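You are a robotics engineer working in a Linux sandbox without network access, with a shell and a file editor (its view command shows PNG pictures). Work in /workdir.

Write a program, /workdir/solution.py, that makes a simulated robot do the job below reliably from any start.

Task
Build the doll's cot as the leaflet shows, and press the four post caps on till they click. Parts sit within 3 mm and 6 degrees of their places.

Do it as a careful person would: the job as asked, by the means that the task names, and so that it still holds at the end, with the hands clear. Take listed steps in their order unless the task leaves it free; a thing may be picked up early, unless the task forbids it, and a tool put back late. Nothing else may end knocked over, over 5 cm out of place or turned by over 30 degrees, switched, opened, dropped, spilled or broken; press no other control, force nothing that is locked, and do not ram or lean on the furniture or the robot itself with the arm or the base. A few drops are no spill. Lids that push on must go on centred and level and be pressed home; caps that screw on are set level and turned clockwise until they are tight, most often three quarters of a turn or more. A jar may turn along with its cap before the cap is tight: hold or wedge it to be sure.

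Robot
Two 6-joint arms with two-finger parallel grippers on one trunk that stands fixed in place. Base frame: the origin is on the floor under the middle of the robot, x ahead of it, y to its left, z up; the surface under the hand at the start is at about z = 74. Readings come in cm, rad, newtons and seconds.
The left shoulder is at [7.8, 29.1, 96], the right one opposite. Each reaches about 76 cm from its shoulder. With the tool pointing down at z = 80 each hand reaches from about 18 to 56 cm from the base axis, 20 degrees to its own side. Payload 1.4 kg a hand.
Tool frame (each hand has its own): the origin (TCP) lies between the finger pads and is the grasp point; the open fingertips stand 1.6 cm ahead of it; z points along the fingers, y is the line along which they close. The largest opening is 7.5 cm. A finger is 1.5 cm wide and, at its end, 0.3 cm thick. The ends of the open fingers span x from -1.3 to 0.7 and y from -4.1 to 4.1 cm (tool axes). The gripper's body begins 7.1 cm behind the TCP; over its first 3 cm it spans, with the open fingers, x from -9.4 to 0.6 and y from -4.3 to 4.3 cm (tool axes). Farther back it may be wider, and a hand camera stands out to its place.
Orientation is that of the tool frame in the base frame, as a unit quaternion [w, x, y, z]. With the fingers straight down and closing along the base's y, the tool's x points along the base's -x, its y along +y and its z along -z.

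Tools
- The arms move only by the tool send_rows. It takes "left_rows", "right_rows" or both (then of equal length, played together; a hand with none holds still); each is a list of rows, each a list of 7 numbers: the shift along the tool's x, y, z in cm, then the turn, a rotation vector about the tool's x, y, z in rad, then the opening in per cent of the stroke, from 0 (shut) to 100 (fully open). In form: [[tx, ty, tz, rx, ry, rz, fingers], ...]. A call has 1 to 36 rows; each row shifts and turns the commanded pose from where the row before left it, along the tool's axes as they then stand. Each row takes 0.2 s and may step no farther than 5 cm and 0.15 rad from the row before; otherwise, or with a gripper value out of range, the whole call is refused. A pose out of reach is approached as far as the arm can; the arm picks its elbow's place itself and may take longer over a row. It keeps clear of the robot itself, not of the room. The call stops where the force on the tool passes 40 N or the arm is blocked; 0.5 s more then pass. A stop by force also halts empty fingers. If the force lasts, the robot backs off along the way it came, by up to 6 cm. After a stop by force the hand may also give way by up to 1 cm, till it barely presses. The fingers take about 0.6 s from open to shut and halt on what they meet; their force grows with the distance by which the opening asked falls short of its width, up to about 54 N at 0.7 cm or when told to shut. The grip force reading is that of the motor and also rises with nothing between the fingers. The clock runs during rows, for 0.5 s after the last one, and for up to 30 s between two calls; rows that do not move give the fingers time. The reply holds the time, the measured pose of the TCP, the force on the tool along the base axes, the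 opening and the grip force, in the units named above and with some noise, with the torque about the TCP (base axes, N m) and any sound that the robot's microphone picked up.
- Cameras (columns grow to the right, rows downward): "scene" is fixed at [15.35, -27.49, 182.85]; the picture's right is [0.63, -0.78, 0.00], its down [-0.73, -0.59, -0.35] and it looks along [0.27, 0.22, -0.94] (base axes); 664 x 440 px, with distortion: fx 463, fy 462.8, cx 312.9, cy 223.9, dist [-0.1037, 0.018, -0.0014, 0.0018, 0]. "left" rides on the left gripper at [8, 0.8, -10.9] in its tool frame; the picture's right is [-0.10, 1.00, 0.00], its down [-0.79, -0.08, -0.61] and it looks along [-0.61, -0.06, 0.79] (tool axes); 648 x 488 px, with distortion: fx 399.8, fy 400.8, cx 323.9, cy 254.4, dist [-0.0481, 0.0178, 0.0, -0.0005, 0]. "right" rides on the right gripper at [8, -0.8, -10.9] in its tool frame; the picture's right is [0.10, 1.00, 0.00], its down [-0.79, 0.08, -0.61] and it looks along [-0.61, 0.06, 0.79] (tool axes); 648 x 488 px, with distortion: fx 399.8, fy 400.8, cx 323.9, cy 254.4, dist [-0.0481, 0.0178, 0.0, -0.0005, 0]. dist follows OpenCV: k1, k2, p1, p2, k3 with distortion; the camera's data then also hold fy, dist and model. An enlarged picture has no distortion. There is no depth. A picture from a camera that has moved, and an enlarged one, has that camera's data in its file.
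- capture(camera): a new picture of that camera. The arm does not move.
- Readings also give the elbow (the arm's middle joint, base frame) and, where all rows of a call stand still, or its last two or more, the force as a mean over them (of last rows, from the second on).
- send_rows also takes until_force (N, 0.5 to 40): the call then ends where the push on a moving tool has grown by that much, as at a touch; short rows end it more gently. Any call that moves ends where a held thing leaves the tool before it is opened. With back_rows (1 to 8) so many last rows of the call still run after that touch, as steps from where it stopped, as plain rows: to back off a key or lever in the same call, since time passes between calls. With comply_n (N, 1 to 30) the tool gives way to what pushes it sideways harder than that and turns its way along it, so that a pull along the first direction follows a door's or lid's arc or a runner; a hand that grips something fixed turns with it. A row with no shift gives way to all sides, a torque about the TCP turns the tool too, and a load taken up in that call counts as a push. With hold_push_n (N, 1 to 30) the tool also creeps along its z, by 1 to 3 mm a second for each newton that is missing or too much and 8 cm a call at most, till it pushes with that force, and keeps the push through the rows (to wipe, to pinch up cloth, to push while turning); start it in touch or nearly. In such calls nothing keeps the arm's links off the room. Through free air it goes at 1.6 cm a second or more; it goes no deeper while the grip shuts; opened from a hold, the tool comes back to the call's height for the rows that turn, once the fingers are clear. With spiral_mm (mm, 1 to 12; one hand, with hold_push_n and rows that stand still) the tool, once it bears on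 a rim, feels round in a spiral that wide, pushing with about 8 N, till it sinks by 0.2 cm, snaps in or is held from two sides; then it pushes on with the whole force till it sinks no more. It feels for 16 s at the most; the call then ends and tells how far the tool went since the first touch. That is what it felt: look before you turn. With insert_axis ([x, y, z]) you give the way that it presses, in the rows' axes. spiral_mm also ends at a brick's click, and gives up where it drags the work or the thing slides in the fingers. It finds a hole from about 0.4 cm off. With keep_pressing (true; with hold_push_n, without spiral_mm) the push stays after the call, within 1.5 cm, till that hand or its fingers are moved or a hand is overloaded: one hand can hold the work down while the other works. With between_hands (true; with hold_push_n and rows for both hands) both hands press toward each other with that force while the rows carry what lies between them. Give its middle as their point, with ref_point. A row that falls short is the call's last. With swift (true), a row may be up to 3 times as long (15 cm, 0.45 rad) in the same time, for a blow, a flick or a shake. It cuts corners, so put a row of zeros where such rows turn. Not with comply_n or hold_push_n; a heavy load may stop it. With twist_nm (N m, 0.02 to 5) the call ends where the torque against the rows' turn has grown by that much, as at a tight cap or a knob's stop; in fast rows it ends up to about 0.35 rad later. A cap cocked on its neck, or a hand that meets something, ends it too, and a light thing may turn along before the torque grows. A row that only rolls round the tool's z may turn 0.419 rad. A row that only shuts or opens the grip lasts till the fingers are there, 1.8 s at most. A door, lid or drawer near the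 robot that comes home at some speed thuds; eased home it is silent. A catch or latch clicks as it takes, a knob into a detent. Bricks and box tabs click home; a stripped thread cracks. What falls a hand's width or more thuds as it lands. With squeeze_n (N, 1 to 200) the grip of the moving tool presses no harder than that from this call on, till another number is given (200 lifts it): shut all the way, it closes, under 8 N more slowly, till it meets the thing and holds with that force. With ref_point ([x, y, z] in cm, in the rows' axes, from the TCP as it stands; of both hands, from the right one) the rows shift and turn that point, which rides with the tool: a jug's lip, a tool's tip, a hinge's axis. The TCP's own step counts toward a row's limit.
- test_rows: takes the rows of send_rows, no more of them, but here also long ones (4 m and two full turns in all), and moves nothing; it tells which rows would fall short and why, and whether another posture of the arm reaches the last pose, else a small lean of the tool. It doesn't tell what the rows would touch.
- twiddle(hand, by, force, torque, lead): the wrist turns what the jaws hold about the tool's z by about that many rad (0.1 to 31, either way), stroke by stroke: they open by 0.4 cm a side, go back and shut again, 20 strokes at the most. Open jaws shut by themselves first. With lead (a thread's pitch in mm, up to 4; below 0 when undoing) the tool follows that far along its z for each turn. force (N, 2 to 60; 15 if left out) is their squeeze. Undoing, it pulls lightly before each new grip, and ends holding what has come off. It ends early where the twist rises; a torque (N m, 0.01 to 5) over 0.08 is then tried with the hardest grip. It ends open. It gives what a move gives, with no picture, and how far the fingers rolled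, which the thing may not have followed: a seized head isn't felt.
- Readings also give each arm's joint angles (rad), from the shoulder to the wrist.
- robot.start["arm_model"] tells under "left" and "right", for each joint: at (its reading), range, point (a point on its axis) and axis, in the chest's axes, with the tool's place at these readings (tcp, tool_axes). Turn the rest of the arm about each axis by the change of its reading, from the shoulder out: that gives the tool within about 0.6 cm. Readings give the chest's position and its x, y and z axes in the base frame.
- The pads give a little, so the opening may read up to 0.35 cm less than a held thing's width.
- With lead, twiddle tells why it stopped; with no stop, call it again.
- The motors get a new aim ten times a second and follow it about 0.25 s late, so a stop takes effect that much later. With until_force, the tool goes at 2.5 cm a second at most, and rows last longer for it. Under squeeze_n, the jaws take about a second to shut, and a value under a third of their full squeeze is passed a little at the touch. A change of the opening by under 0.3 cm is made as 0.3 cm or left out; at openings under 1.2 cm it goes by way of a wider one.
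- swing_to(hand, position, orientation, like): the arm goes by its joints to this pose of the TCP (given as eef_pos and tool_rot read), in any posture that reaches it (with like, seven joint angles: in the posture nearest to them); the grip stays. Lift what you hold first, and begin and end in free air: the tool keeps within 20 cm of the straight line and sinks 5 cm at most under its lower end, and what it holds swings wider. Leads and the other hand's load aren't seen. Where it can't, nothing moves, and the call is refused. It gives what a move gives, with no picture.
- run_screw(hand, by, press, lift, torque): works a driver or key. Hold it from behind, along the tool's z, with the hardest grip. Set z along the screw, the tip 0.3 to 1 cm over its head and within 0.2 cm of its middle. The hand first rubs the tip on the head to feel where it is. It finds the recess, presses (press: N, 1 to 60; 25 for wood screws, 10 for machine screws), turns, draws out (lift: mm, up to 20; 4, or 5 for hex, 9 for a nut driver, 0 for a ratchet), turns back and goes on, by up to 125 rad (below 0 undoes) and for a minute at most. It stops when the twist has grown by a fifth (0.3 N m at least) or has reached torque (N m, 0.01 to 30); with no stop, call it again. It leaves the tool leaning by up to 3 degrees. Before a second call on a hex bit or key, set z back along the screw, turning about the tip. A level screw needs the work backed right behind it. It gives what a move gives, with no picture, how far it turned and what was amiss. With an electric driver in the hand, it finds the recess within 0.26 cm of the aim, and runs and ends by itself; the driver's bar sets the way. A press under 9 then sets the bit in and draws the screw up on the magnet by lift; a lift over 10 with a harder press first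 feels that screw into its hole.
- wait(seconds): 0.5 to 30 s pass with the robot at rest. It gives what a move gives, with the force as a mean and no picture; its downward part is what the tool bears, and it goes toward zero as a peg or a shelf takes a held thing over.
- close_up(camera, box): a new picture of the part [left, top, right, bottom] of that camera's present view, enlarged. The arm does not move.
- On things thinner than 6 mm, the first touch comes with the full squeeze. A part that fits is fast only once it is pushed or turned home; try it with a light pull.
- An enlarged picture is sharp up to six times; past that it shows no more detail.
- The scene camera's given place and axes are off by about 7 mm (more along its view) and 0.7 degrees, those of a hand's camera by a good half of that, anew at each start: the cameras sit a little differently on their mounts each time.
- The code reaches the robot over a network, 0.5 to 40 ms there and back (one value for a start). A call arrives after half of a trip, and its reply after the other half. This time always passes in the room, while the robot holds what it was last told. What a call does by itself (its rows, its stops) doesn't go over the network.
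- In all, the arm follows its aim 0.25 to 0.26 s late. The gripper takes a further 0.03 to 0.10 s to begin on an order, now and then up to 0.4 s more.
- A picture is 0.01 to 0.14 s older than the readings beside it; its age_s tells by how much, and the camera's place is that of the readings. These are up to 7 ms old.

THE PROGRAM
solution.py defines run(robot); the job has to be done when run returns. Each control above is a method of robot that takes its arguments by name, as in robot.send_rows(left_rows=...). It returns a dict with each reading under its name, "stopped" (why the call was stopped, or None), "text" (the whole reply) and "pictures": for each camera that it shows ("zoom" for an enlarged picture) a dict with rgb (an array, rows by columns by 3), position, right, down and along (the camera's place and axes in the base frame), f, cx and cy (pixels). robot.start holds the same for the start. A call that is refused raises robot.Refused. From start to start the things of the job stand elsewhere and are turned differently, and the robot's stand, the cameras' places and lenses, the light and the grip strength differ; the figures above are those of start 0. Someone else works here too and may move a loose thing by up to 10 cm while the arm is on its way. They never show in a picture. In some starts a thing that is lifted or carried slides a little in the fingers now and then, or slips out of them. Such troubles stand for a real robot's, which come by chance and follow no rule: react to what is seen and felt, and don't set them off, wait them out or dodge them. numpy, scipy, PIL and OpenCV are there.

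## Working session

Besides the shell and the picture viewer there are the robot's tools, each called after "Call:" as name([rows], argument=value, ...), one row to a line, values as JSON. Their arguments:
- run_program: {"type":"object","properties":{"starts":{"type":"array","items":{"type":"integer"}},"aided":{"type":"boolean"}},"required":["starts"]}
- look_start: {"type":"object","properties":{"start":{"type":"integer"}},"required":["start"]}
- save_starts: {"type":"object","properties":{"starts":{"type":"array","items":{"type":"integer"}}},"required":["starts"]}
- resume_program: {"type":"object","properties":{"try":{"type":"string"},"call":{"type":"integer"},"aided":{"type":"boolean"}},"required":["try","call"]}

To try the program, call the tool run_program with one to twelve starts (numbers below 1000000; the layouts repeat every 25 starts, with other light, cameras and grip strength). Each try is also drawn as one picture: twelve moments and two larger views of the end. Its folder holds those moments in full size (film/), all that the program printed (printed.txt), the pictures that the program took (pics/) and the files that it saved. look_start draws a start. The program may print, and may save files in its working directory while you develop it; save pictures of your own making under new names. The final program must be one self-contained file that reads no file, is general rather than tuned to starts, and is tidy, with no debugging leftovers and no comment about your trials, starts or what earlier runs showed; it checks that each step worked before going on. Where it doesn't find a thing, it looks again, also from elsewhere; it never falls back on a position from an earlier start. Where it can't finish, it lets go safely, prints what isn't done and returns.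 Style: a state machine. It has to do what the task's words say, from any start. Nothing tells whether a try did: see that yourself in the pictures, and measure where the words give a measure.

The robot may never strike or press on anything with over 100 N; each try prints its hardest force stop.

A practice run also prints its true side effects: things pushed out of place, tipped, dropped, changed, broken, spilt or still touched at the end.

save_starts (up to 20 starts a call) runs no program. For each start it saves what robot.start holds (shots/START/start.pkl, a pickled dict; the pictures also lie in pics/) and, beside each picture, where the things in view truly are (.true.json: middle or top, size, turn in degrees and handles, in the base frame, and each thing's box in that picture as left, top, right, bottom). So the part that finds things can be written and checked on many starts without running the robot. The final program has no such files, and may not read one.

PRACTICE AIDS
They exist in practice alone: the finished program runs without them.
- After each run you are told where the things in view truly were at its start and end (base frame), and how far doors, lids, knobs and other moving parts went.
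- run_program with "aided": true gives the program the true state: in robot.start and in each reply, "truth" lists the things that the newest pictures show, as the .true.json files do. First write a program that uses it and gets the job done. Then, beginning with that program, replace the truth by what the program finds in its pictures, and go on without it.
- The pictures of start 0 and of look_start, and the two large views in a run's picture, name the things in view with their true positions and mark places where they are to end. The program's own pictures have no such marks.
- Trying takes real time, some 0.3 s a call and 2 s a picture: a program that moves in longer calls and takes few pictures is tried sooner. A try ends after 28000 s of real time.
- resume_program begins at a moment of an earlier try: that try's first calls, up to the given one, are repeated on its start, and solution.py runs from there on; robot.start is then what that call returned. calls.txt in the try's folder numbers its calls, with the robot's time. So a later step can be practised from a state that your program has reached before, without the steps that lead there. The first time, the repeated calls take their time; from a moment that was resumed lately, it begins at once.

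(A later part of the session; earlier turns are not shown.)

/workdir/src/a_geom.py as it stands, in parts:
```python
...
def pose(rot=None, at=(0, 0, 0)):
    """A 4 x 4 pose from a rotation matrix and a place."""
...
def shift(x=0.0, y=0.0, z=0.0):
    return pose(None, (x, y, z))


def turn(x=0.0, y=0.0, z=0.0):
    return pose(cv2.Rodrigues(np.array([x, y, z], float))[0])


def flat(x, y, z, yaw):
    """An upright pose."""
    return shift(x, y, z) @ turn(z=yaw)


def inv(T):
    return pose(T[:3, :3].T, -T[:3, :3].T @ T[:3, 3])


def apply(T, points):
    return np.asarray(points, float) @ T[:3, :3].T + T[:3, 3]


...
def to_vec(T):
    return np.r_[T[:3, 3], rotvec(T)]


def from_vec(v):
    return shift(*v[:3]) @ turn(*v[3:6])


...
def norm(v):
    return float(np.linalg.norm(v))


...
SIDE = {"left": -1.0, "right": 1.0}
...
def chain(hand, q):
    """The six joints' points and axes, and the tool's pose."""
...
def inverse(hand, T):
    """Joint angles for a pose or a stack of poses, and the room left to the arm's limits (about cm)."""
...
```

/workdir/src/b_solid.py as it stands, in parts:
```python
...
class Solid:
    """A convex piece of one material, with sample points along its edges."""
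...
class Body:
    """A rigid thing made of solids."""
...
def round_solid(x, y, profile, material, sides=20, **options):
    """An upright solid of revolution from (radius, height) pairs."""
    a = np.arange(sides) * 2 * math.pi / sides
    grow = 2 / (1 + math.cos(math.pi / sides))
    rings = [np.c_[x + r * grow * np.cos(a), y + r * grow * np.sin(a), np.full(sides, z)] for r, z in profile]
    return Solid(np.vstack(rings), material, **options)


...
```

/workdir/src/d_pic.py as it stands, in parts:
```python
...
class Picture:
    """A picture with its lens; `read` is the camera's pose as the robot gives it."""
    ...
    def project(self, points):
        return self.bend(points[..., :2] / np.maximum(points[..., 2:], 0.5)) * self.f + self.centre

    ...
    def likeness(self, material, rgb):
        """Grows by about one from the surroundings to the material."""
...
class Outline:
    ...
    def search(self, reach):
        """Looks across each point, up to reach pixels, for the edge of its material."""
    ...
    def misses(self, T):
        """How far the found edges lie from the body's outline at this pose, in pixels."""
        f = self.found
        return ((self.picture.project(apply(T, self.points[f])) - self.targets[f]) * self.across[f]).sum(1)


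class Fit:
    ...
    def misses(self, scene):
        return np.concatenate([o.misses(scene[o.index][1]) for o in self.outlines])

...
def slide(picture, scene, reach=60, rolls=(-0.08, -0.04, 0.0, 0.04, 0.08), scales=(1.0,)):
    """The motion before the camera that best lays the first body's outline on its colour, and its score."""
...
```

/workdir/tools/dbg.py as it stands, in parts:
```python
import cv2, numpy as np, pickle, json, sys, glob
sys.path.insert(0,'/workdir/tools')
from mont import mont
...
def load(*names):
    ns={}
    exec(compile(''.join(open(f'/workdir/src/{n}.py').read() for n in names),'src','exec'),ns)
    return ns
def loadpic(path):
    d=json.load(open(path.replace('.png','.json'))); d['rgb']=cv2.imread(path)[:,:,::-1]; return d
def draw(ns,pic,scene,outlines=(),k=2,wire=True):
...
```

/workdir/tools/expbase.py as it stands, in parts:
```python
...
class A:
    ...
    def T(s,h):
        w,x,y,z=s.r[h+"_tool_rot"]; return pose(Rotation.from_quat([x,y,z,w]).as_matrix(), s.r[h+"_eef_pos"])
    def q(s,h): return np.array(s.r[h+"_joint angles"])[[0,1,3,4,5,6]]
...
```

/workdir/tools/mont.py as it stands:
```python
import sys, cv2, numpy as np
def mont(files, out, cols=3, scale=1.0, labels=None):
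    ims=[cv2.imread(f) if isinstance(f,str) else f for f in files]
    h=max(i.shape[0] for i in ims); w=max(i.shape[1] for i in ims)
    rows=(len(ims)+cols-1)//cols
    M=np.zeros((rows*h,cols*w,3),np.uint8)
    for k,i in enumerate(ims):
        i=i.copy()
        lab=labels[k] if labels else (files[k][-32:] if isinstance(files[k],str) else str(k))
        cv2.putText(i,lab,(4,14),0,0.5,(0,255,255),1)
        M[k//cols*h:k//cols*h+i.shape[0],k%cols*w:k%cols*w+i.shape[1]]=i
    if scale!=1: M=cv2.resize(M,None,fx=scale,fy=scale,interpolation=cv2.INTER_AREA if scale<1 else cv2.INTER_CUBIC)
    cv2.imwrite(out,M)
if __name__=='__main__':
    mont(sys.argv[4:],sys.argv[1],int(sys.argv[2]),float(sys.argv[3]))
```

```bash
cd /workdir; cat > /tmp/t.py <<'E'
import sys; sys.path.insert(0,'/workdir/tools')
from framefit import *
out=pickle.load(open('/tmp/cal.pkl','rb'))
def TT(r,h):
    w,x,y,z=r[h+"_tool_rot"]; return pose(Rotation.from_quat([x,y,z,w]).as_matrix(), r[h+"_eef_pos"])
def torques(P,A,T):
    ms=[(1,(P[1]+P[2])/2,1.4),(2,(P[2]+P[3])/2,1.0),(3,(P[3]+P[4])/2,0.45),(4,P[4],0.4),(5,apply(T,[-4.2,0,-9]),0.8)]
    return np.array([sum(m*9.81*np.cross(c-P[j],[0,0,-1])@A[j]/100 for k,c,m in ms if k>=j) for j in range(6)])
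res={}
for run,(F,rows) in out.items():
    for h in SIDE:
        R=[r for r in rows if r['hand']==h and r['n']>150]; prev=None
        for r in R:
            q=inverse(h,TT(r['r'],h))[0]; r['q']=q; r['P'],r['A'],T=chain(h,q); r['tau']=torques(r['P'],r['A'],T)
            r['dir']=np.zeros(6) if prev is None else np.tanh((q-prev)/0.02); 
            if prev is not None and abs(q-prev).max()<0.05:
                r['rep']=1; cnt=R[R.index(r)-1].get('rep',0) if 0 else None
            prev=q
        for k,r in enumerate(R):
            if r.get('rep'): r['dir']=-(1 if not R[k-1].get('rep') else -1)*np.array([1,-1,-1,-1,1,1.])
        def model(x,r,mode):
            d=x[:6].copy()
            if mode>=1: d+=x[15:21]*r['tau']
            if mode>=2: d+=x[21:27]*r['dir']
            if mode>=3: d+=x[27:33]*np.tanh(r['tau']/0.1)
            T=r['read']@from_vec(x[6:12])
            for j in range(5,-1,-1): T=shift(*r['P'][j])@turn(*(r['A'][j]*d[j]))@shift(*-r['P'][j])@T
            return inv(T)@F@flat(x[12],x[13],0,x[14])
        sig=np.r_[[0.04]*6,[0.4]*3,[0.008]*3,0.05,0.05,0.006,[0.01]*6,[0.02]*6,[0.02]*6]
        for mode in (0,1,2,3):
            err=lambda x:np.array([to_vec(model(x,r,mode)@inv(r['T'])) for r in R])
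            s=optimize.least_squares(lambda x:np.r_[(err(x)/[.05,.05,.05,.002,.002,.002]).ravel(),x/sig],np.zeros(33),loss='soft_l1',x_scale=sig,max_nfev=8)
            e=err(s.x); print(run[4:],h,mode,'rms',e.std(0)*[1,1,1,57.3,57.3,57.3])
        x=s.x; print('   off',x[:6]*57.3,'mount',x[6:12]*[1,1,1,57.3,57.3,57.3]); print('   c',x[15:21]*57.3,'dir',x[21:27]*57.3,'sgn',x[27:33]*57.3)
print('tau',np.array([r['tau'] for r in R]).mean(0),np.array([r['tau'] for r in R]).std(0))
E
time python3 /tmp/t.py
```

```text
start6 left 0 rms [0.102 0.151 0.071 0.22  0.174 0.169]
start6 left 1 rms [0.11  0.141 0.06  0.191 0.17  0.171]
start6 left 2 rms [0.078 0.132 0.044 0.15  0.137 0.136]
start6 left 3 rms [0.085 0.131 0.078 0.184 0.121 0.166]
   off [ 0.163 -0.584  0.082 -0.205 -0.088  1.662] mount [-0.139 -0.226 -0.291 -0.075 -0.089 -0.107]
   c [ 0.     0.08   0.097  0.111  0.006 -0.   ] dir [-0.152 -0.08  -0.052 -0.079 -0.115 -0.03 ] sgn [-0.    -0.146  0.021 -0.043  0.11  -0.   ]
start6 right 0 rms [0.066 0.104 0.08  0.132 0.123 0.123]
start6 right 1 rms [0.069 0.093 0.073 0.125 0.125 0.116]
start6 right 2 rms [0.068 0.092 0.071 0.111 0.092 0.092]
start6 right 3 rms [0.068 0.092 0.061 0.092 0.089 0.091]
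   off [-0.721 -0.664  0.225 -0.353 -1.064  3.631] mount [ 0.012 -0.284 -0.248 -0.046 -0.105  0.102]
   c [ 0.     0.056  0.053  0.005  0.01  -0.   ] dir [-0.124 -0.024 -0.055 -0.04  -0.052 -0.033] sgn [-0.    -0.166  0.056  0.071  0.186 -0.   ]
start8 left 0 rms [0.085 0.075 0.102 0.107 0.116 0.12 ]
start8 left 1 rms [0.107 0.081 0.132 0.123 0.128 0.15 ]
start8 left 2 rms [0.088 0.06  0.117 0.104 0.104 0.112]
start8 left 3 rms [0.084 0.062 0.111 0.104 0.084 0.113]
   off [ 0.419 -0.772  0.212 -0.474  0.662  2.217] mount [-0.198 -0.166 -0.19  -0.079  0.078  0.016]
   c [-0.     0.047  0.069  0.002  0.005  0.   ] dir [-0.119 -0.006 -0.026 -0.065 -0.096 -0.032] sgn [ 0.    -0.193  0.053 -0.117  0.065  0.   ]
start8 right 0 rms [0.117 0.109 0.102 0.124 0.14  0.121]
start8 right 1 rms [0.048 0.065 0.054 0.121 0.125 0.133]
start8 right 2 rms [0.053 0.057 0.038 0.096 0.073 0.116]
start8 right 3 rms [0.042 0.059 0.036 0.093 0.078 0.102]
   off [-0.566  0.173 -0.715  1.202 -0.569  0.09 ] mount [ 0.254  0.125  0.494  0.116  0.06  -0.037]
   c [ 0.     0.017  0.118  0.027 -0.079 -0.001] dir [-0.17  -0.08  -0.02  -0.027 -0.091 -0.056] sgn [-0.     0.043 -0.178  0.181 -0.001 -0.023]
start16 left 0 rms [0.219 0.353 0.29  0.231 0.202 0.171]
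start16 left 1 rms [0.223 0.358 0.251 0.441 0.315 0.487]
start16 left 2 rms [0.261 0.398 0.305 0.388 0.182 0.214]
start16 left 3 rms [0.209 0.227 0.197 0.293 0.171 0.313]
   off [ 1.191 -2.565  0.801 -2.224  0.873  6.166] mount [-0.36  -0.591 -0.622 -0.235  0.341  0.069]
   c [-0.     0.11   0.227 -0.084  0.023 -0.   ] dir [-0.165 -0.016 -0.205  0.015  0.072 -0.27 ] sgn [-0.    -0.641  0.2   -0.555  0.399 -0.002]
start16 right 0 rms [0.067 0.119 0.058 0.175 0.139 0.169]
start16 right 1 rms [0.064 0.102 0.052 0.141 0.133 0.162]
start16 right 2 rms [0.048 0.095 0.041 0.129 0.106 0.138]
start16 right 3 rms [0.047 0.092 0.042 0.124 0.125 0.14 ]
   off [-0.214  0.055  0.235  0.291 -0.297 -0.542] mount [-0.334  0.113 -0.434  0.154  0.261  0.3  ]
   c [-0.     0.014 -0.018  0.01  -0.093 -0.   ] dir [-0.167 -0.047  0.003  0.    -0.116 -0.105] sgn [-0.     0.014  0.059  0.123 -0.376 -0.006]
start24 left 0 rms [0.118 0.1   0.067 0.164 0.172 0.139]
start24 left 1 rms [0.139 0.109 0.124 0.248 0.188 0.19 ]
start24 left 2 rms [0.101 0.111 0.127 0.219 0.166 0.173]
start24 left 3 rms [0.108 0.119 0.118 0.261 0.179 0.198]
   off [-0.681  0.592  0.154  1.745  0.695 -1.697] mount [ 0.089  0.149  0.044  0.082 -0.05   0.017]
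   c [-0.     0.023  0.071  0.079 -0.003  0.   ] dir [-0.159 -0.124 -0.023 -0.002 -0.078 -0.111] sgn [-0.     0.148  0.038  0.436  0.005  0.001]
start24 right 0 rms [0.083 0.083 0.118 0.269 0.192 0.238]
start24 right 1 rms [0.083 0.088 0.121 0.256 0.176 0.236]
start24 right 2 rms [0.083 0.076 0.135 0.256 0.138 0.208]
start24 right 3 rms [0.067 0.082 0.121 0.19  0.123 0.155]
   off [ 0.051  0.431  0.312 -0.91   0.375  1.856] mount [-0.138 -0.022  0.416 -0.041 -0.079  0.079]
   c [ 0.     0.015  0.091 -0.036 -0.037 -0.   ] dir [-0.208 -0.067 -0.07  -0.052 -0.085 -0.115] sgn [ 0.     0.108  0.078  0.248 -0.508 -0.   ]
tau [0.    6.254 5.477 0.239 0.023 0.   ] [0.    1.828 0.162 0.207 0.094 0.   ]
real	0m54.460s
user	0m54.458s
sys	0m0.028s
```

```bash
cd /workdir; cat > /tmp/t.py <<'E'
import sys; sys.path.insert(0,'/workdir/tools')
from dbg import *
log=pickle.load(open('runs/008_start8/log.pkl','rb'))
ims=[e['pic']['rgb'][:,:,::-1] for e in log if e['box'] and e['tag'] in('fingers',)][:2]+[e['pic']['rgb'][:,:,::-1] for e in log if e['box'] and e['tag'] in('cot spindle','headboard')][1:5]
mont(ims,'view/a.png',3,1)
E
python3 /tmp/t.py
```

```text
(no output)
```

View /workdir/view/a.png

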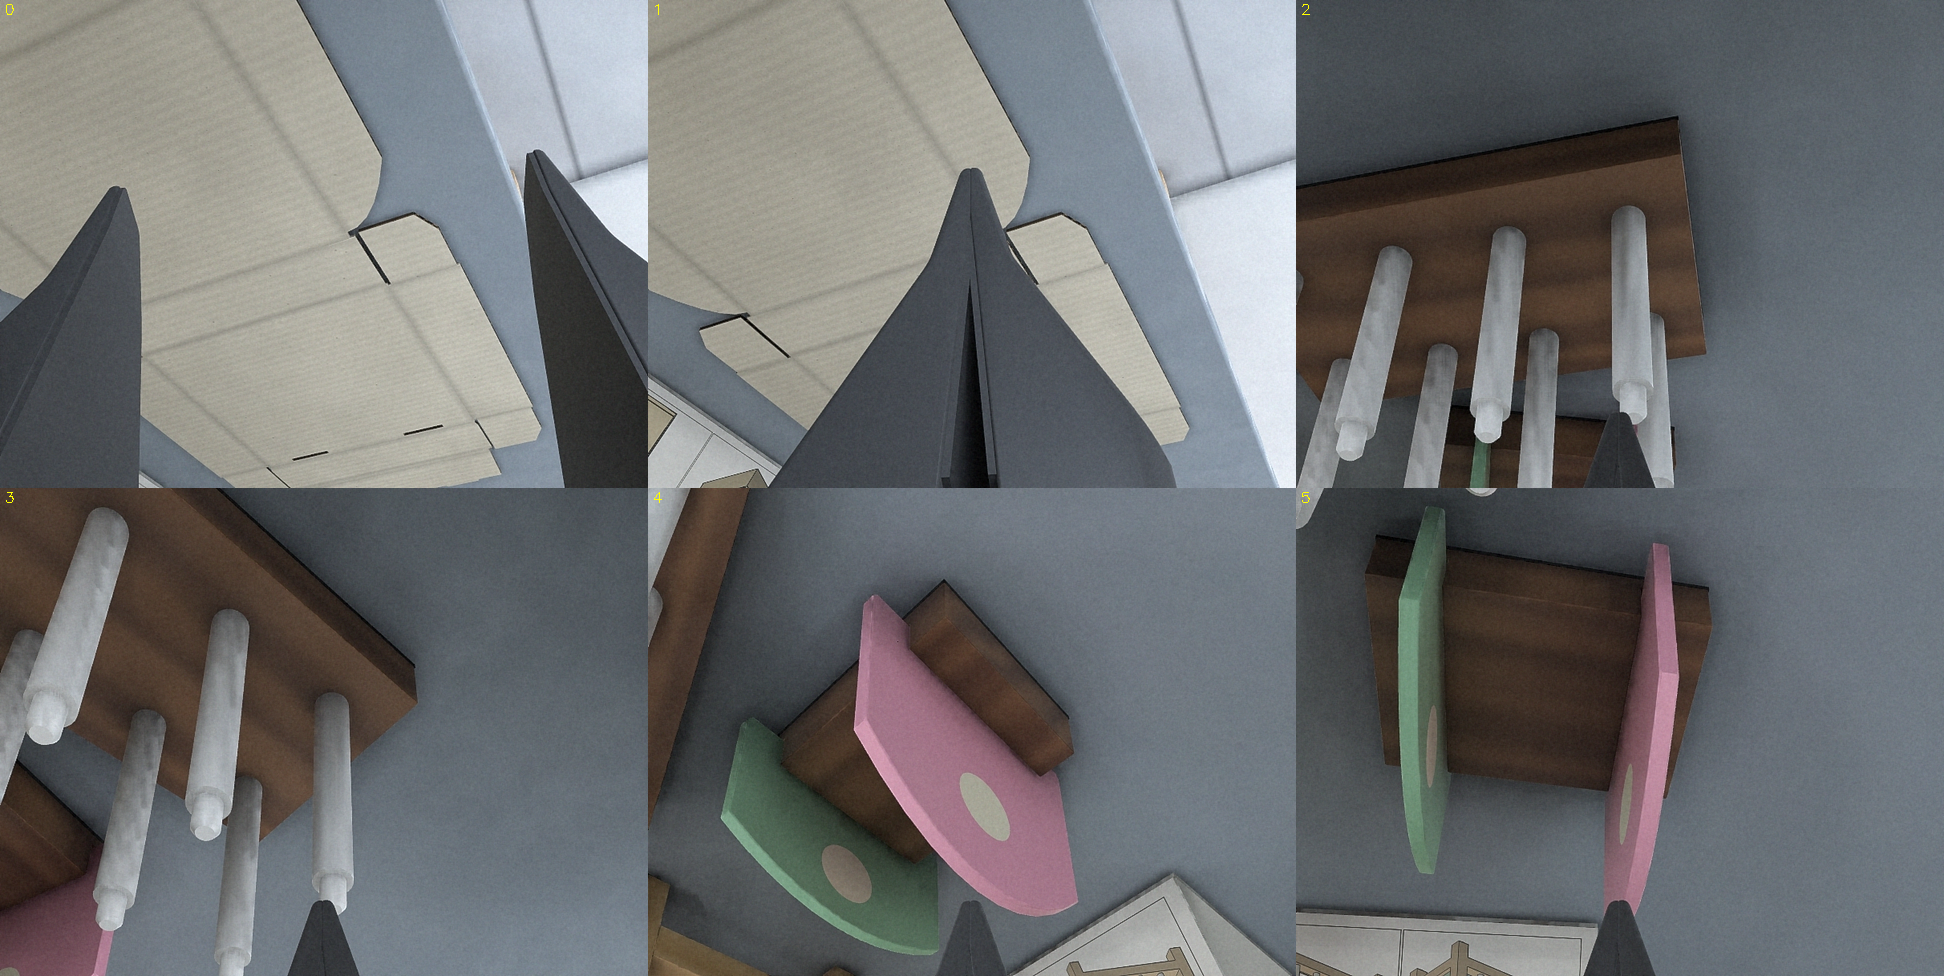

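```bash
cd /workdir; cat > tools/paramfit.py <<'E'
from dbg import *
def bary(B):
    """for every sample: the two corners of its edge and its share"""
    I,J,S=[],[],[]; base=0
    for s in B.solids:
        C=s.corners
        for p in s.samples:
            d=C-p[:3]; t=d@p[3:6]; off=np.linalg.norm(d-t[:,None]*p[3:6],axis=1)
            c=np.flatnonzero(off<1e-5); i=c[t[c].argmin()]; j=c[t[c].argmax()]
            I.append(base+i);J.append(base+j);S.append(-t[i]/(t[j]-t[i]))
        base+=len(C)
    return np.array(I),np.array(J),np.array(S)[:,None]
def paramfit(ns,build,G,free,groups,reaches=(6,4,3,2),prior=0.3,posesig=[3,3,3,.2,.2,.2],side='right'):
    """groups: lists of views dict(pic,T,arg,others) that share one pose correction x (kept in group[0]['x'])."""
    Outline,apply,from_vec=ns['Outline'],ns['apply'],ns['from_vec']
    G=dict(G); G0=dict(G); ps=np.array(posesig,float)
    TT=lambda v,x:(v['T']@from_vec(x) if side=='right' else from_vec(x)@v['T'])
    for it,reach in enumerate(reaches):
        cache={}
        def get(arg):
            if arg not in cache:
                B=build(G,arg); I,J,S=bary(B); D=[]
                for k in free:
                    g=dict(G); g[k]+=0.002; C=build(g,arg).corners
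                    dC=(C-B.corners)/0.002 if C.shape==B.corners.shape else 0*B.corners
                    D.append(dC[I]*(1-S)+dC[J]*S)
                cache[arg]=(B,np.array(D),{tuple(np.round(p,5)):i for i,p in enumerate(B.samples[:,:3])})
            return cache[arg]
        H=np.eye(len(free))/prior**2; g=np.array([G[k]-G0[k] for k in free])/prior**2; allm=[]; back=[]; tot=0
        for grp in groups:
            x=grp[0].setdefault('x',np.zeros(6)); A=np.diag(ps**-2); a=x/ps**2; C=np.zeros((6,len(free)))
            for v in grp:
                B,D,idx=get(v.get('arg')); T=TT(v,x); v['scene']=[(B,T)]+v.get('others',[])
                o=Outline(v['pic'],v['scene'],0).search(reach); v['o']=o; tot+=len(o.points)
                if o.found.sum()<5: continue
                m=o.misses(T); allm.append(m); pts=o.points[o.found]; ii=[idx[tuple(np.round(p,5))] for p in pts]
                Jp=np.array([o.misses(TT(v,x+1e-4*e))-m for e in np.eye(6)]).T/1e-4
                pr=lambda X:(v['pic'].project(apply(T,X))*o.across[o.found]).sum(1)
                Jg=np.array([(pr(pts+1e-3*d[ii])-pr(pts))/1e-3 for d in D]).T
                w=v.get('w',1)/(1+(m/max(0.7,reach/2.5))**2)**2
                A+=Jp.T@(Jp*w[:,None]); a+=Jp.T@(w*m); C+=Jp.T@(Jg*w[:,None]); H+=Jg.T@(Jg*w[:,None]); g+=Jg.T@(w*m)
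            H-=C.T@np.linalg.solve(A,C); g-=C.T@np.linalg.solve(A,a); back.append((A,a,C))
        dx=-np.linalg.solve(H,g)
        for k,d in zip(free,dx): G[k]+=d
        for grp,(A,a,C) in zip(groups,back): grp[0]['x']=grp[0]['x']-np.linalg.solve(A,a+C@dx)
        m=np.concatenate(allm)
    print('med',np.median(abs(m)).round(3),'share',round((abs(m)<1).sum()/tot,3))
    sd=np.sqrt(np.diag(np.linalg.inv(H)))
    print(', '.join(f"{k}={G[k]:.3f}({s:.3f})" for k,s in zip(free,sd)))
    return G
E
cat > /tmp/fing.py <<'E'
import sys; sys.path.insert(0,'/workdir/tools')
from paramfit import *
ns=load('a_geom','b_solid','d_pic'); globals().update(ns)
MOUNT={'left':from_vec([7.99,0.79,-11.12,-0.4964,-0.5474,1.6022]),'right':from_vec([8.02,-0.81,-10.91,-0.5334,-0.4838,1.416])}
G=dict(z0=1.6,f0=0.45,b0=-0.7,t0=0.25,za=1.4,fa=0.62,ba=-1.0,ta=0.3,z1=-0.7,f1=0.62,b1=-2.9,t1=0.75,u1=0.75,i1=0.0,z2=-4.6,f2=0.62,b2=-6.3,t2=2.2,u2=2.2,i2=0.3,j2=0.3)
def fingers(g,op):
    g=type('g',(),g); S=[]
    for s in (-1,1):
        def ring(z,f,b,t,u,i,j): return [(f,s*(op/2+i),z),(f,s*(op/2+t),z),(b,s*(op/2+j),z),(b,s*(op/2+u),z)]
        r0=ring(g.z0,g.f0,g.b0,g.t0,g.t0,0,0); ra=ring(g.za,g.fa,g.ba,g.ta,g.ta,0,0); r1=ring(g.z1,g.f1,g.b1,g.t1,g.t1,g.i1,g.i1); r2=ring(g.z2,g.f2,g.b2,g.t2,g.t2,g.i2,g.i2)
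        S+=[Solid(r0+ra,METAL,pitch=0.1),Solid(ra+r1,METAL,pitch=0.12),Solid(r1+r2,METAL,pitch=0.15)]
    return Body(S)
groups=[]
for run in ['008_start6','008_start8','008_start16','008_start24']:
    log=pickle.load(open(f'runs/{run}/log.pkl','rb'))
    for h in SIDE:
        grp=[]
        for e in log:
            if e['tag']=='fingers' and e['cam']==h:
                op=e['r'][h+'_opening']; op=min([7.5,3.79,1.5,0.0],key=lambda v:abs(v-op)) if abs(op-1.5)>0.5 else op
                grp.append(dict(pic=Picture(e['pic']),T=inv(MOUNT[h]),arg=op))
        print([v['arg'] for v in grp]); groups.append(grp)
for s in list(range(25))+[25,50,28,33,43]:
    d=pickle.load(open(f'shots/{s}/start.pkl','rb'))
    for h in SIDE: groups.append([dict(pic=Picture(d['pictures'][h]),T=inv(MOUNT[h]),arg=7.5)])
B=fingers(G,7.5)
for grp in groups:
    v=grp[0]; best=None
    for dx,dy in itertools.product((-0.3,0,0.3),(-0.3,0,0.3)):
        f=Fit(v['pic'],lambda x:[(B,shift(dx,dy,0)@shift(*x)@v['T'])],[.4,.4,.4],(12,6))
        if best is None or f.hits>best[0]: best=(f.hits,f.x+[dx,dy,0])
    v['x']=np.r_[best[1],0,0,0]
free=[k for k in G if k not in('z0','u1','u2','j2','z2')]
G=paramfit(ns,fingers,G,free,groups,(8,8,6,6,4,4,3,3,2,2),posesig=[.25,.25,.3,.004,.004,.004],side='left')
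X=np.array([g[0]['x'] for g in groups]); print(X.mean(0),X.std(0)); print(X[:8])
ims=[draw(ns,v['pic'],v['scene'],[v['o']],k=2) for v in [groups[2][1],groups[2][5],groups[5][2],groups[20][0]]]
mont(ims,'view/a.png',2,0.75)
E
time python3 /tmp/fing.py
```

```text
[7.5, 7.5, 3.79, 1.5, 0.0, 0.0]
[7.5, 7.5, 3.79, 1.5, 0.0, 0.0]
[7.5, 7.5, 3.79, 1.5, 0.0, 0.0]
[7.5, 7.5, 3.79, 1.5, 0.0, 0.0]
[7.5, 7.5, 3.79, 1.5, 0.0, 0.0]
[7.5, 7.5, 3.79, 1.5, 0.0, 0.0]
[7.5, 7.5, 3.79, 1.5, 0.0, 0.0]
[7.5, 7.5, 3.79, 1.5, 0.0, 0.0]
med 0.301 share 0.392
f0=0.671(0.032), b0=-0.293(0.038), t0=-0.068(0.002), za=1.363(0.010), fa=0.843(0.032), ba=-1.024(0.033), ta=0.143(0.003), z1=-0.777(0.010), f1=0.548(0.032), b1=-2.830(0.033), t1=0.741(0.006), i1=0.046(0.002), f2=0.606(0.031), b2=-6.393(0.033), t2=2.255(0.005), i2=0.316(0.004)
[ 0.02  -0.035  0.051 -0.     0.001  0.001] [0.21  0.2   0.328 0.003 0.003 0.003]
[[-0.062 -0.234  0.2    0.006  0.015  0.004]
 [ 0.048  0.089 -0.028  0.002  0.002  0.002]
 [-0.039  0.213 -0.14  -0.001  0.005  0.   ]
 [-0.254 -0.022 -0.706 -0.006 -0.002 -0.   ]
 [-0.398  0.015  0.671  0.004  0.004  0.002]
 [ 0.261  0.055  0.016 -0.006 -0.005 -0.007]
 [ 0.136  0.327 -0.489 -0.004  0.005  0.002]
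 [ 0.436  0.019  0.044 -0.     0.001 -0.002]]
real	0m29.816s
user	0m29.072s
sys	0m0.749s
```

View /workdir/view/a.png

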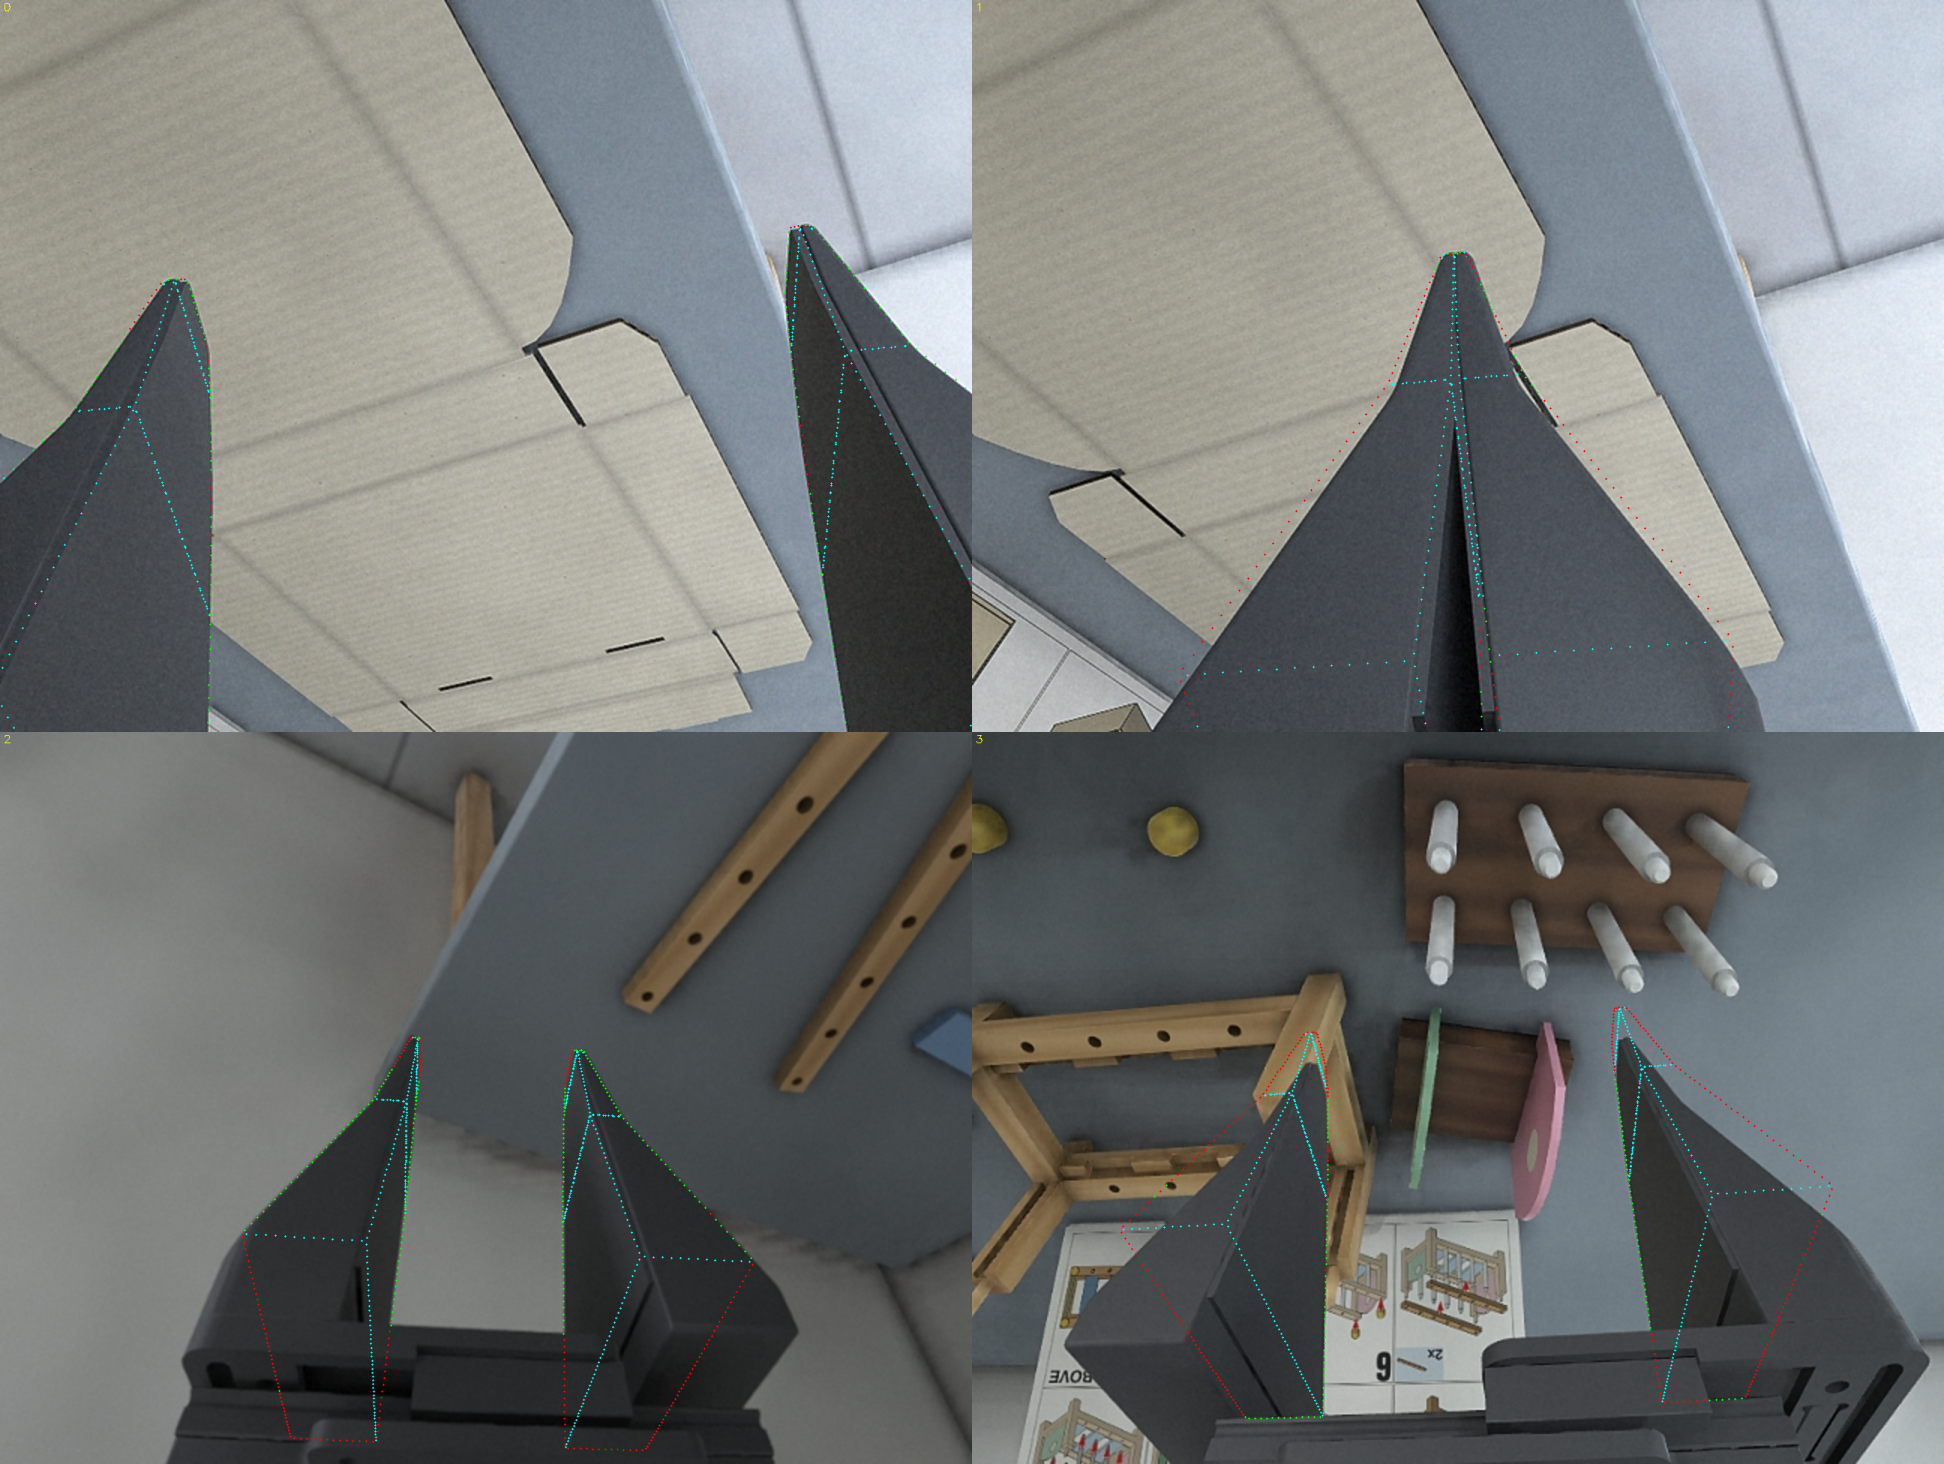

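```bash
cd /workdir; python3 - <<'E'
s=open('/tmp/fing.py').read()
s=s.replace("G=dict(z0=1.6,f0=0.45,b0=-0.7,t0=0.25,za=1.4,fa=0.62,ba=-1.0,ta=0.3,z1=-0.7,f1=0.62,b1=-2.9,t1=0.75,u1=0.75,i1=0.0,z2=-4.6,f2=0.62,b2=-6.3,t2=2.2,u2=2.2,i2=0.3,j2=0.3)",
"G=dict(z0=1.6,f0=0.45,b0=-0.7,t0=0.22,za=1.4,fa=0.62,ba=-1.0,ta=0.27,z1=-0.9,f1=0.62,b1=-2.9,t1=0.7,i1=0.03,z2=-4.2,f2=0.62,b2=-6.0,t2=2.1,i2=0.3,i0=0.0)")
s=s.replace("g.t0,g.t0,0,0)","g.t0,g.t0,g.i0,g.i0)").replace("g.ta,g.ta,0,0)","g.ta,g.ta,g.i0,g.i0)")
s=s.replace("        S+=[Solid(r0","        r3=ring(-7.1,0.62,-9.4,2.4,2.4,0.45,0.45); S.append(Solid(r2+r3,METAL,drawn=False))\n        S+=[Solid(r0")
s=s.replace("    return Body(S)","    S.append(box((-9.4,0.6),(-4.3,4.3),(-10,-6.4),METAL,drawn=False))\n    return Body(S)")
s=s.replace("                grp.append(","                if op>0: grp.append(").replace("print([v['arg'] for v in grp]); ","")
i=s.index("    v=grp[0]; best=None"); j=s.index("free=[")
s=s[:i]+'''    v=grp[0]; pic=v['pic']; o=Outline(pic,[(B,v['T'])],0); P=apply(v['T'],o.points)
    L=cv2.GaussianBlur(pic.likeness(METAL,pic.rgb).astype(np.float32),(0,0),1.0)
    X=np.array(list(itertools.product(np.arange(-.8,.81,.06),np.arange(-.8,.81,.06),np.arange(-.9,.91,.15))))
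    px=pic.project(P[None,::2]+X[:,None]).astype(np.float32); a=o.across[::2].astype(np.float32)
    smp=lambda p:cv2.remap(L,p[...,0],p[...,1],cv2.INTER_LINEAR)
    sc=np.tanh(2*(smp(px-2*a)-smp(px+2*a))).mean(1); v['x']=np.r_[X[sc.argmax()],0,0,0]
'''+s[j:]
s=s.replace("'u1','u2','j2','z2')]","'z2','t0','f2')]").replace("(8,8,6,6,4,4,3,3,2,2)","(6,6,4,4,3,3,2,2,2)").replace("groups[2][5]","groups[2][3]")
s+="\nprint([round(float((abs(g[0]['o'].misses(g[0]['scene'][0][1]))<1).sum()/len(g[0]['o'].points)),2) for g in groups])\n"
open('/tmp/fing.py','w').write(s)
E
time python3 /tmp/fing.py
```

```text
med 0.175 share 0.898
f0=0.450(0.016), b0=-0.342(0.035), za=1.501(0.006), fa=0.619(0.010), ba=-0.747(0.013), ta=0.265(0.003), z1=-1.044(0.011), f1=0.553(0.010), b1=-2.817(0.012), t1=0.766(0.004), i1=0.056(0.002), b2=-5.855(0.033), t2=2.011(0.010), i2=0.311(0.007), i0=0.008(0.002)
[ 0.026  0.109 -0.083 -0.     0.     0.001] [0.219 0.226 0.461 0.002 0.003 0.004]
[[ 0.119  0.298  0.201  0.     0.007  0.006]
 [-0.001  0.423  0.06  -0.001  0.003  0.   ]
 [-0.021  0.126  0.106  0.003  0.004 -0.001]
 [-0.232 -0.107 -0.487 -0.002 -0.003  0.001]
 [-0.272  0.304  0.774 -0.001 -0.002  0.003]
 [ 0.291 -0.035  0.257 -0.002 -0.007 -0.005]
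 [ 0.098  0.226 -0.262 -0.001  0.007 -0.001]
 [ 0.029  0.527 -1.007  0.001  0.005 -0.008]]
[0.99, 0.99, 0.98, 1.0, 0.99, 1.0, 0.99, 1.0, 0.85, 0.79, 0.87, 0.78, 0.89, 0.82, 0.82, 0.87, 0.93, 0.97, 0.99, 0.93, 0.9, 0.83, 0.54, 0.84, 0.87, 0.72, 0.96, 0.8, 0.93, 0.84, 0.86, 0.89, 0.95, 0.92, 0.97, 0.96, 0.91, 0.85, 0.87, 0.91, 0.85, 0.78, 0.88, 0.89, 0.96, 0.92, 0.99, 0.79, 0.88, 0.75, 0.98, 0.91, 0.89, 0.8, 0.92, 0.78, 0.81, 0.85, 0.88, 0.76, 0.89, 0.84, 0.95, 0.96, 0.88, 0.7, 0.97, 0.86]
real	0m23.659s
user	0m22.541s
sys	0m1.337s
```

View /workdir/view/a.png

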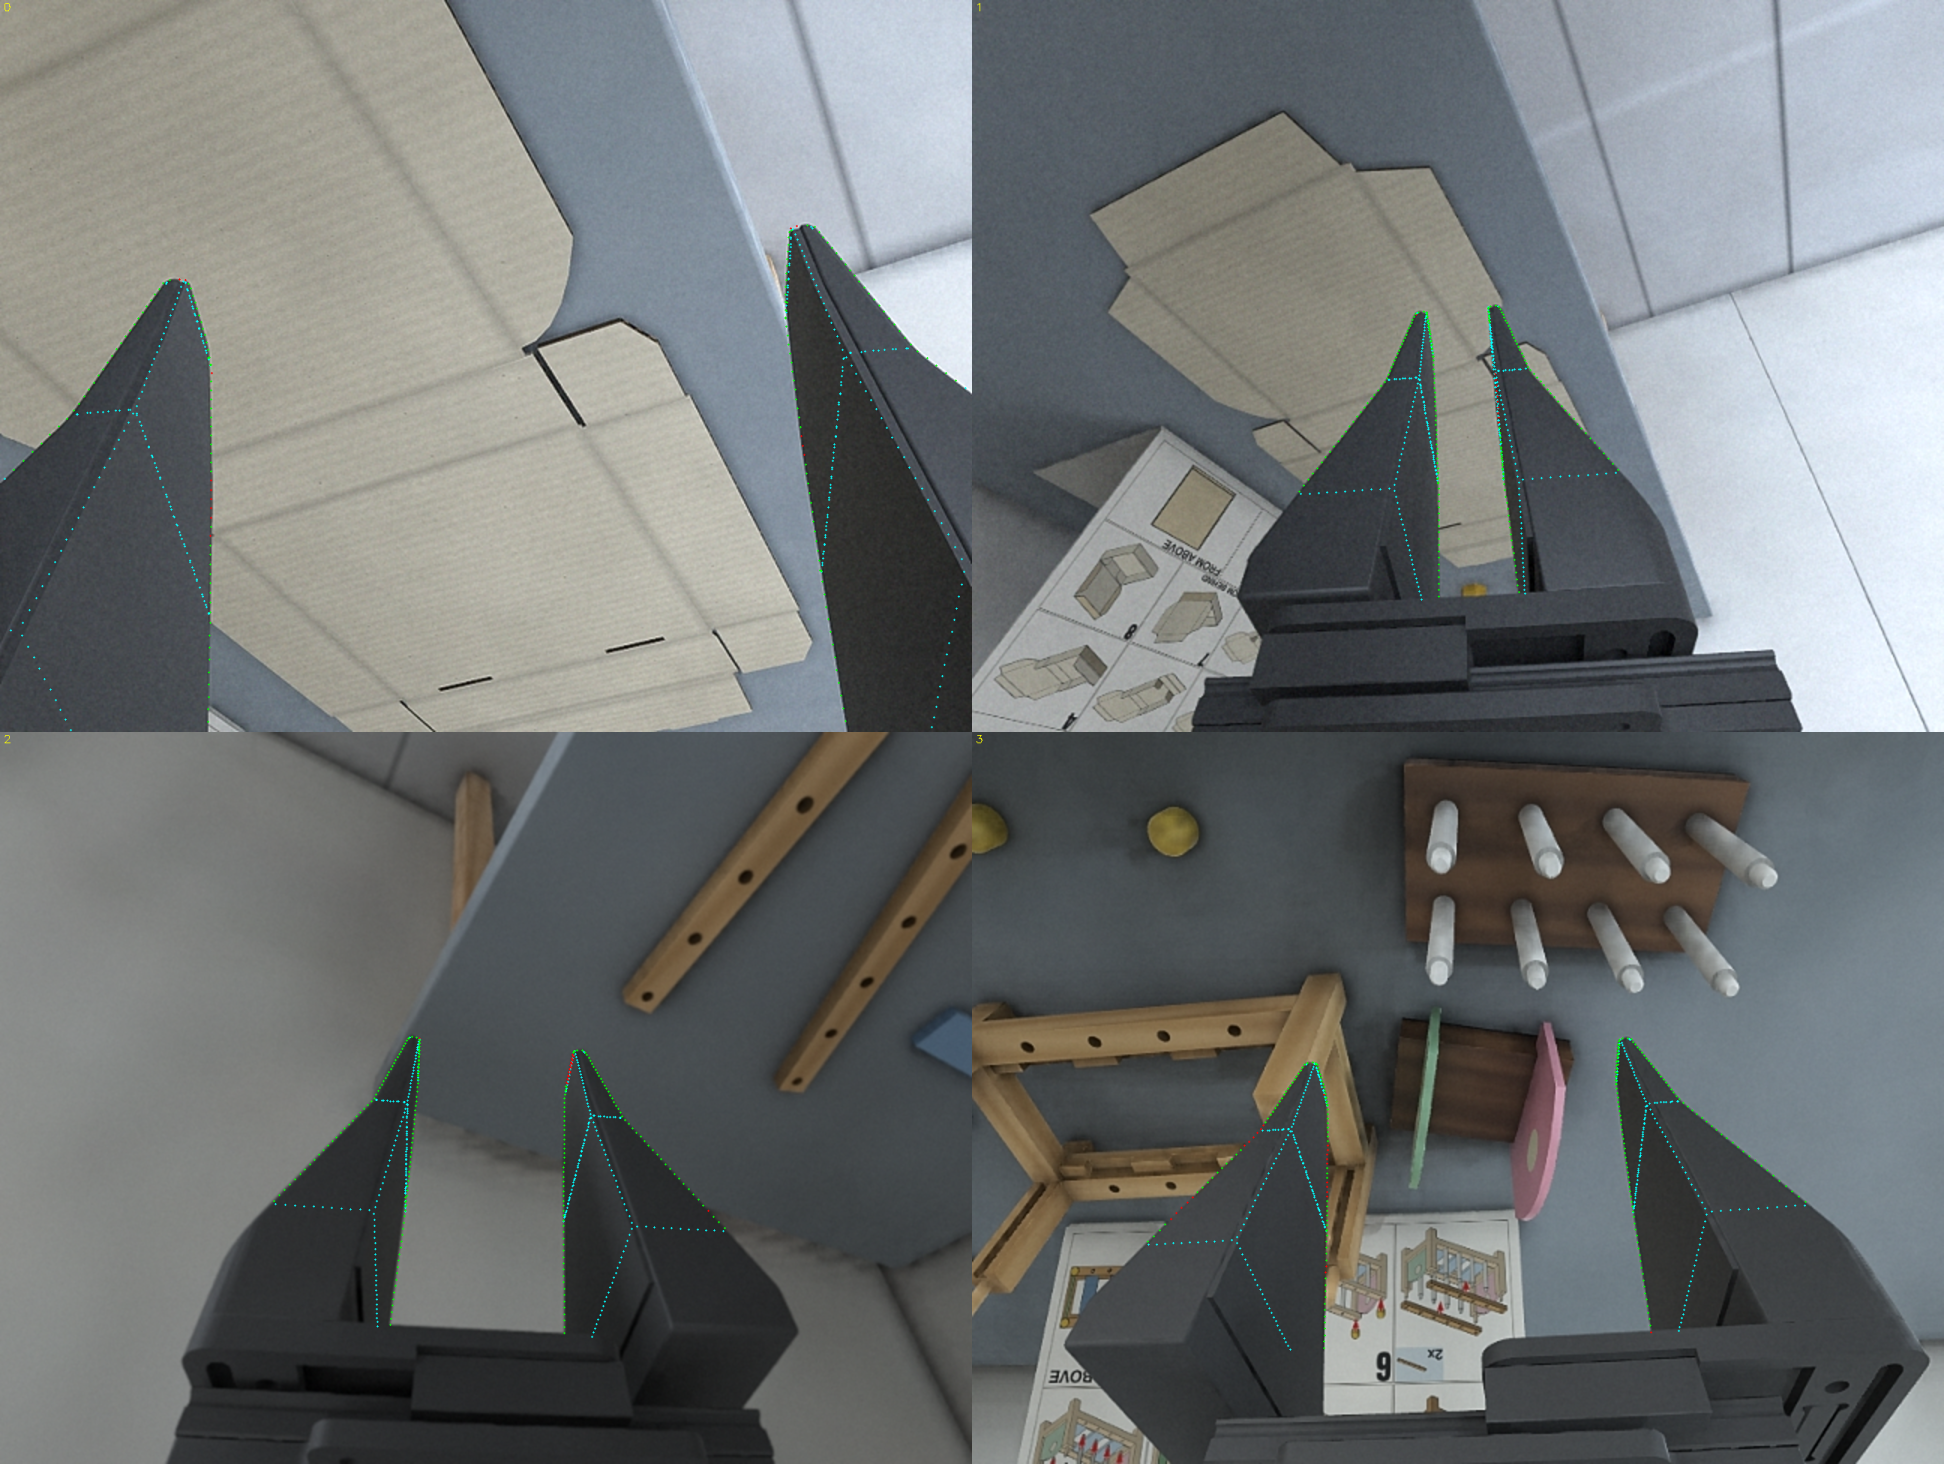

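```bash
cd /workdir; cat > /tmp/parts.py <<'E'
import sys; sys.path.insert(0,'/workdir/tools')
from paramfit import *
ns=load('a_geom','b_solid','d_pic'); globals().update(ns)
def blockb(g,arg=None):
    g=type('g',(),g); S=[box((-g.bx,g.bx),(-g.by,g.by),(0.1,g.bh),BROWN)]
    for x in (-g.sx,g.sx):
        for y in (-1.5,-0.5,0.5,1.5):
            S.append(round_solid(x,y*g.sy,[(g.r,g.bh),(g.r,g.sh)],WHITE)); S.append(round_solid(x,y*g.sy,[(g.rt,g.sh),(g.rt,g.top-g.ch),(g.rc,g.top)],WHITE,pitch=0.15))
    return Body(S)
def board(x,w,t,z0,side,top,mat):
    rise=top-side; R=(w*w+rise*rise)/(2*rise); ys=np.linspace(-w,w,13)
    pr=[(-w,z0),(w,z0)]+[(y,top-R+math.sqrt(R*R-y*y)) for y in ys]
    return Solid([(x+s*t,y,z) for s in(-1,1) for y,z in pr],mat)
def rackb(g,arg=None):
    g=type('g',(),g)
    return Body([board(-3.8,g.w,g.t,g.z0,g.hs,g.ht,PINK),board(g.fx,g.w,g.t,g.z0,g.fs,g.ft,GREEN),box((g.x0,g.x1),(-g.ry,g.ry),(0.1,g.rh),BROWN)])
GB=dict(bx=4.5,by=8.7,bh=2.4,sx=2.5,sy=4.5,r=0.6,sh=10.9,rt=0.38,top=12.0,ch=0.2,rc=0.2)
GR=dict(w=5.75,t=0.3,z0=0.8,hs=8.8,ht=11.6,fs=6.4,ft=8.6,fx=3.8,x0=-6,x1=6,ry=4,rh=3.2)
vb=[];vr=[]
def add(lst,build,G,pic,W,big=False):
    B=build(G); T=inv(pic.read)@W
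    M,sc=slide(pic,[(B,T)],reach=100 if big else 60); T=M@T
    f=Fit(pic,lambda x:[(B,T@from_vec(x))],[1,1,1,.05,.05,.05],(16,12,8,5)); print(round(sc,2),f.count,round(f.share,2),end=' | ')
    if f.count>150 and f.share>0.2: lst.append([dict(pic=pic,T=f.scene[0][1])]); return f.scene[0][1]
for run in ['008_start6','008_start8','008_start16','008_start24']:
    log=pickle.load(open(f'runs/{run}/log.pkl','rb')); tr=log[0]['truth']
    sp=[t for t in tr if t['name']=='cot spindle']; hb=[t for t in tr if t['name']=='headboard'][0]
    WB=flat(*np.mean([t['centre'][:2] for t in sp],0),74,np.radians(sp[0]['yaw'])) if len(sp)==8 else None
    WR=flat(*hb['centre'][:2],74,np.radians(hb['yaw']))@shift(3.8)
    T=None
    for e in log:
        for tag,lst,build,G,W in(('cot spindle',vb,blockb,GB,WB),('headboard',vr,rackb,GR,WR)):
            if e['tag']==tag and W is not None:
                if e['box'] is None: pic=Picture(e['pic']); T=add(lst,build,G,pic,W)
                elif T is not None: lst.append([dict(pic=Picture(e['pic'],pic.grey),T=T)])
    if run=='008_start8':
        pic=Picture(loadpic('runs/004_start8/pics/008_zoom.png'))
        D=flat(42.8,-10.8,74,np.radians(82)); D=D@from_vec([-0.266,0.313,0.262,0.008,0.005,-0.012])@inv(D)
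        add(vb,blockb,GB,pic,D@WB); add(vr,rackb,GR,pic,D@WR); sb,sr=vb[-1][0],vr[-1][0]
print()
GB=paramfit(ns,blockb,GB,[k for k in GB if k not in('sy','top')],vb,(10,8,6,4,3,3,2,2))
GR=paramfit(ns,rackb,GR,[k for k in GR if k not in('w','z0')],vr,(20,16,12,10,8,6,4,3,3,2,2),prior=1)
ims=[draw(ns,v['pic'],v['scene'],[v['o']],k=2) for v in [sb,sr,vb[3][0],vr[1][0]]]
mont(ims,'view/a.png',2,0.75)
E
time python3 /tmp/parts.py
```

```text
0.2 845 0.31 | 0.2 781 0.11 | 0.21 779 0.11 | 0.32 264 0.74 | 0.2 326 0.6 | 0.4 230 0.62 | 0.19 799 0.1 | 0.24 784 0.11 | 0.13 649 0.06 | 0.33 269 0.74 | 0.2 328 0.6 | 0.41 218 0.62 | 0.11 521 0.07 | 0.34 240 0.72 | 0.19 814 0.17 | 0.14 729 0.12 | 0.14 628 0.82 | 0.31 243 0.63 | 0.18 267 0.69 | 0.28 245 0.75 | 0.21 513 0.04 | 0.22 793 0.08 | 0.18 751 0.11 | 0.32 261 0.74 | 0.21 327 0.57 | 
med 0.156 share 0.754
bx=4.685(0.007), by=8.929(0.010), bh=2.287(0.044), sx=2.502(0.003), r=0.622(0.001), sh=10.751(0.044), rt=0.403(0.004), ch=0.343(0.045), rc=-0.111(0.042)
med 0.252 share 0.859
t=0.292(0.002), hs=8.470(0.021), ht=11.629(0.013), fs=6.863(0.013), ft=8.693(0.012), fx=3.847(0.006), x0=-6.006(0.005), x1=6.033(0.008), ry=4.026(0.005), rh=2.626(0.016)
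real	0m20.640s
user	0m20.468s
sys	0m0.194s
```

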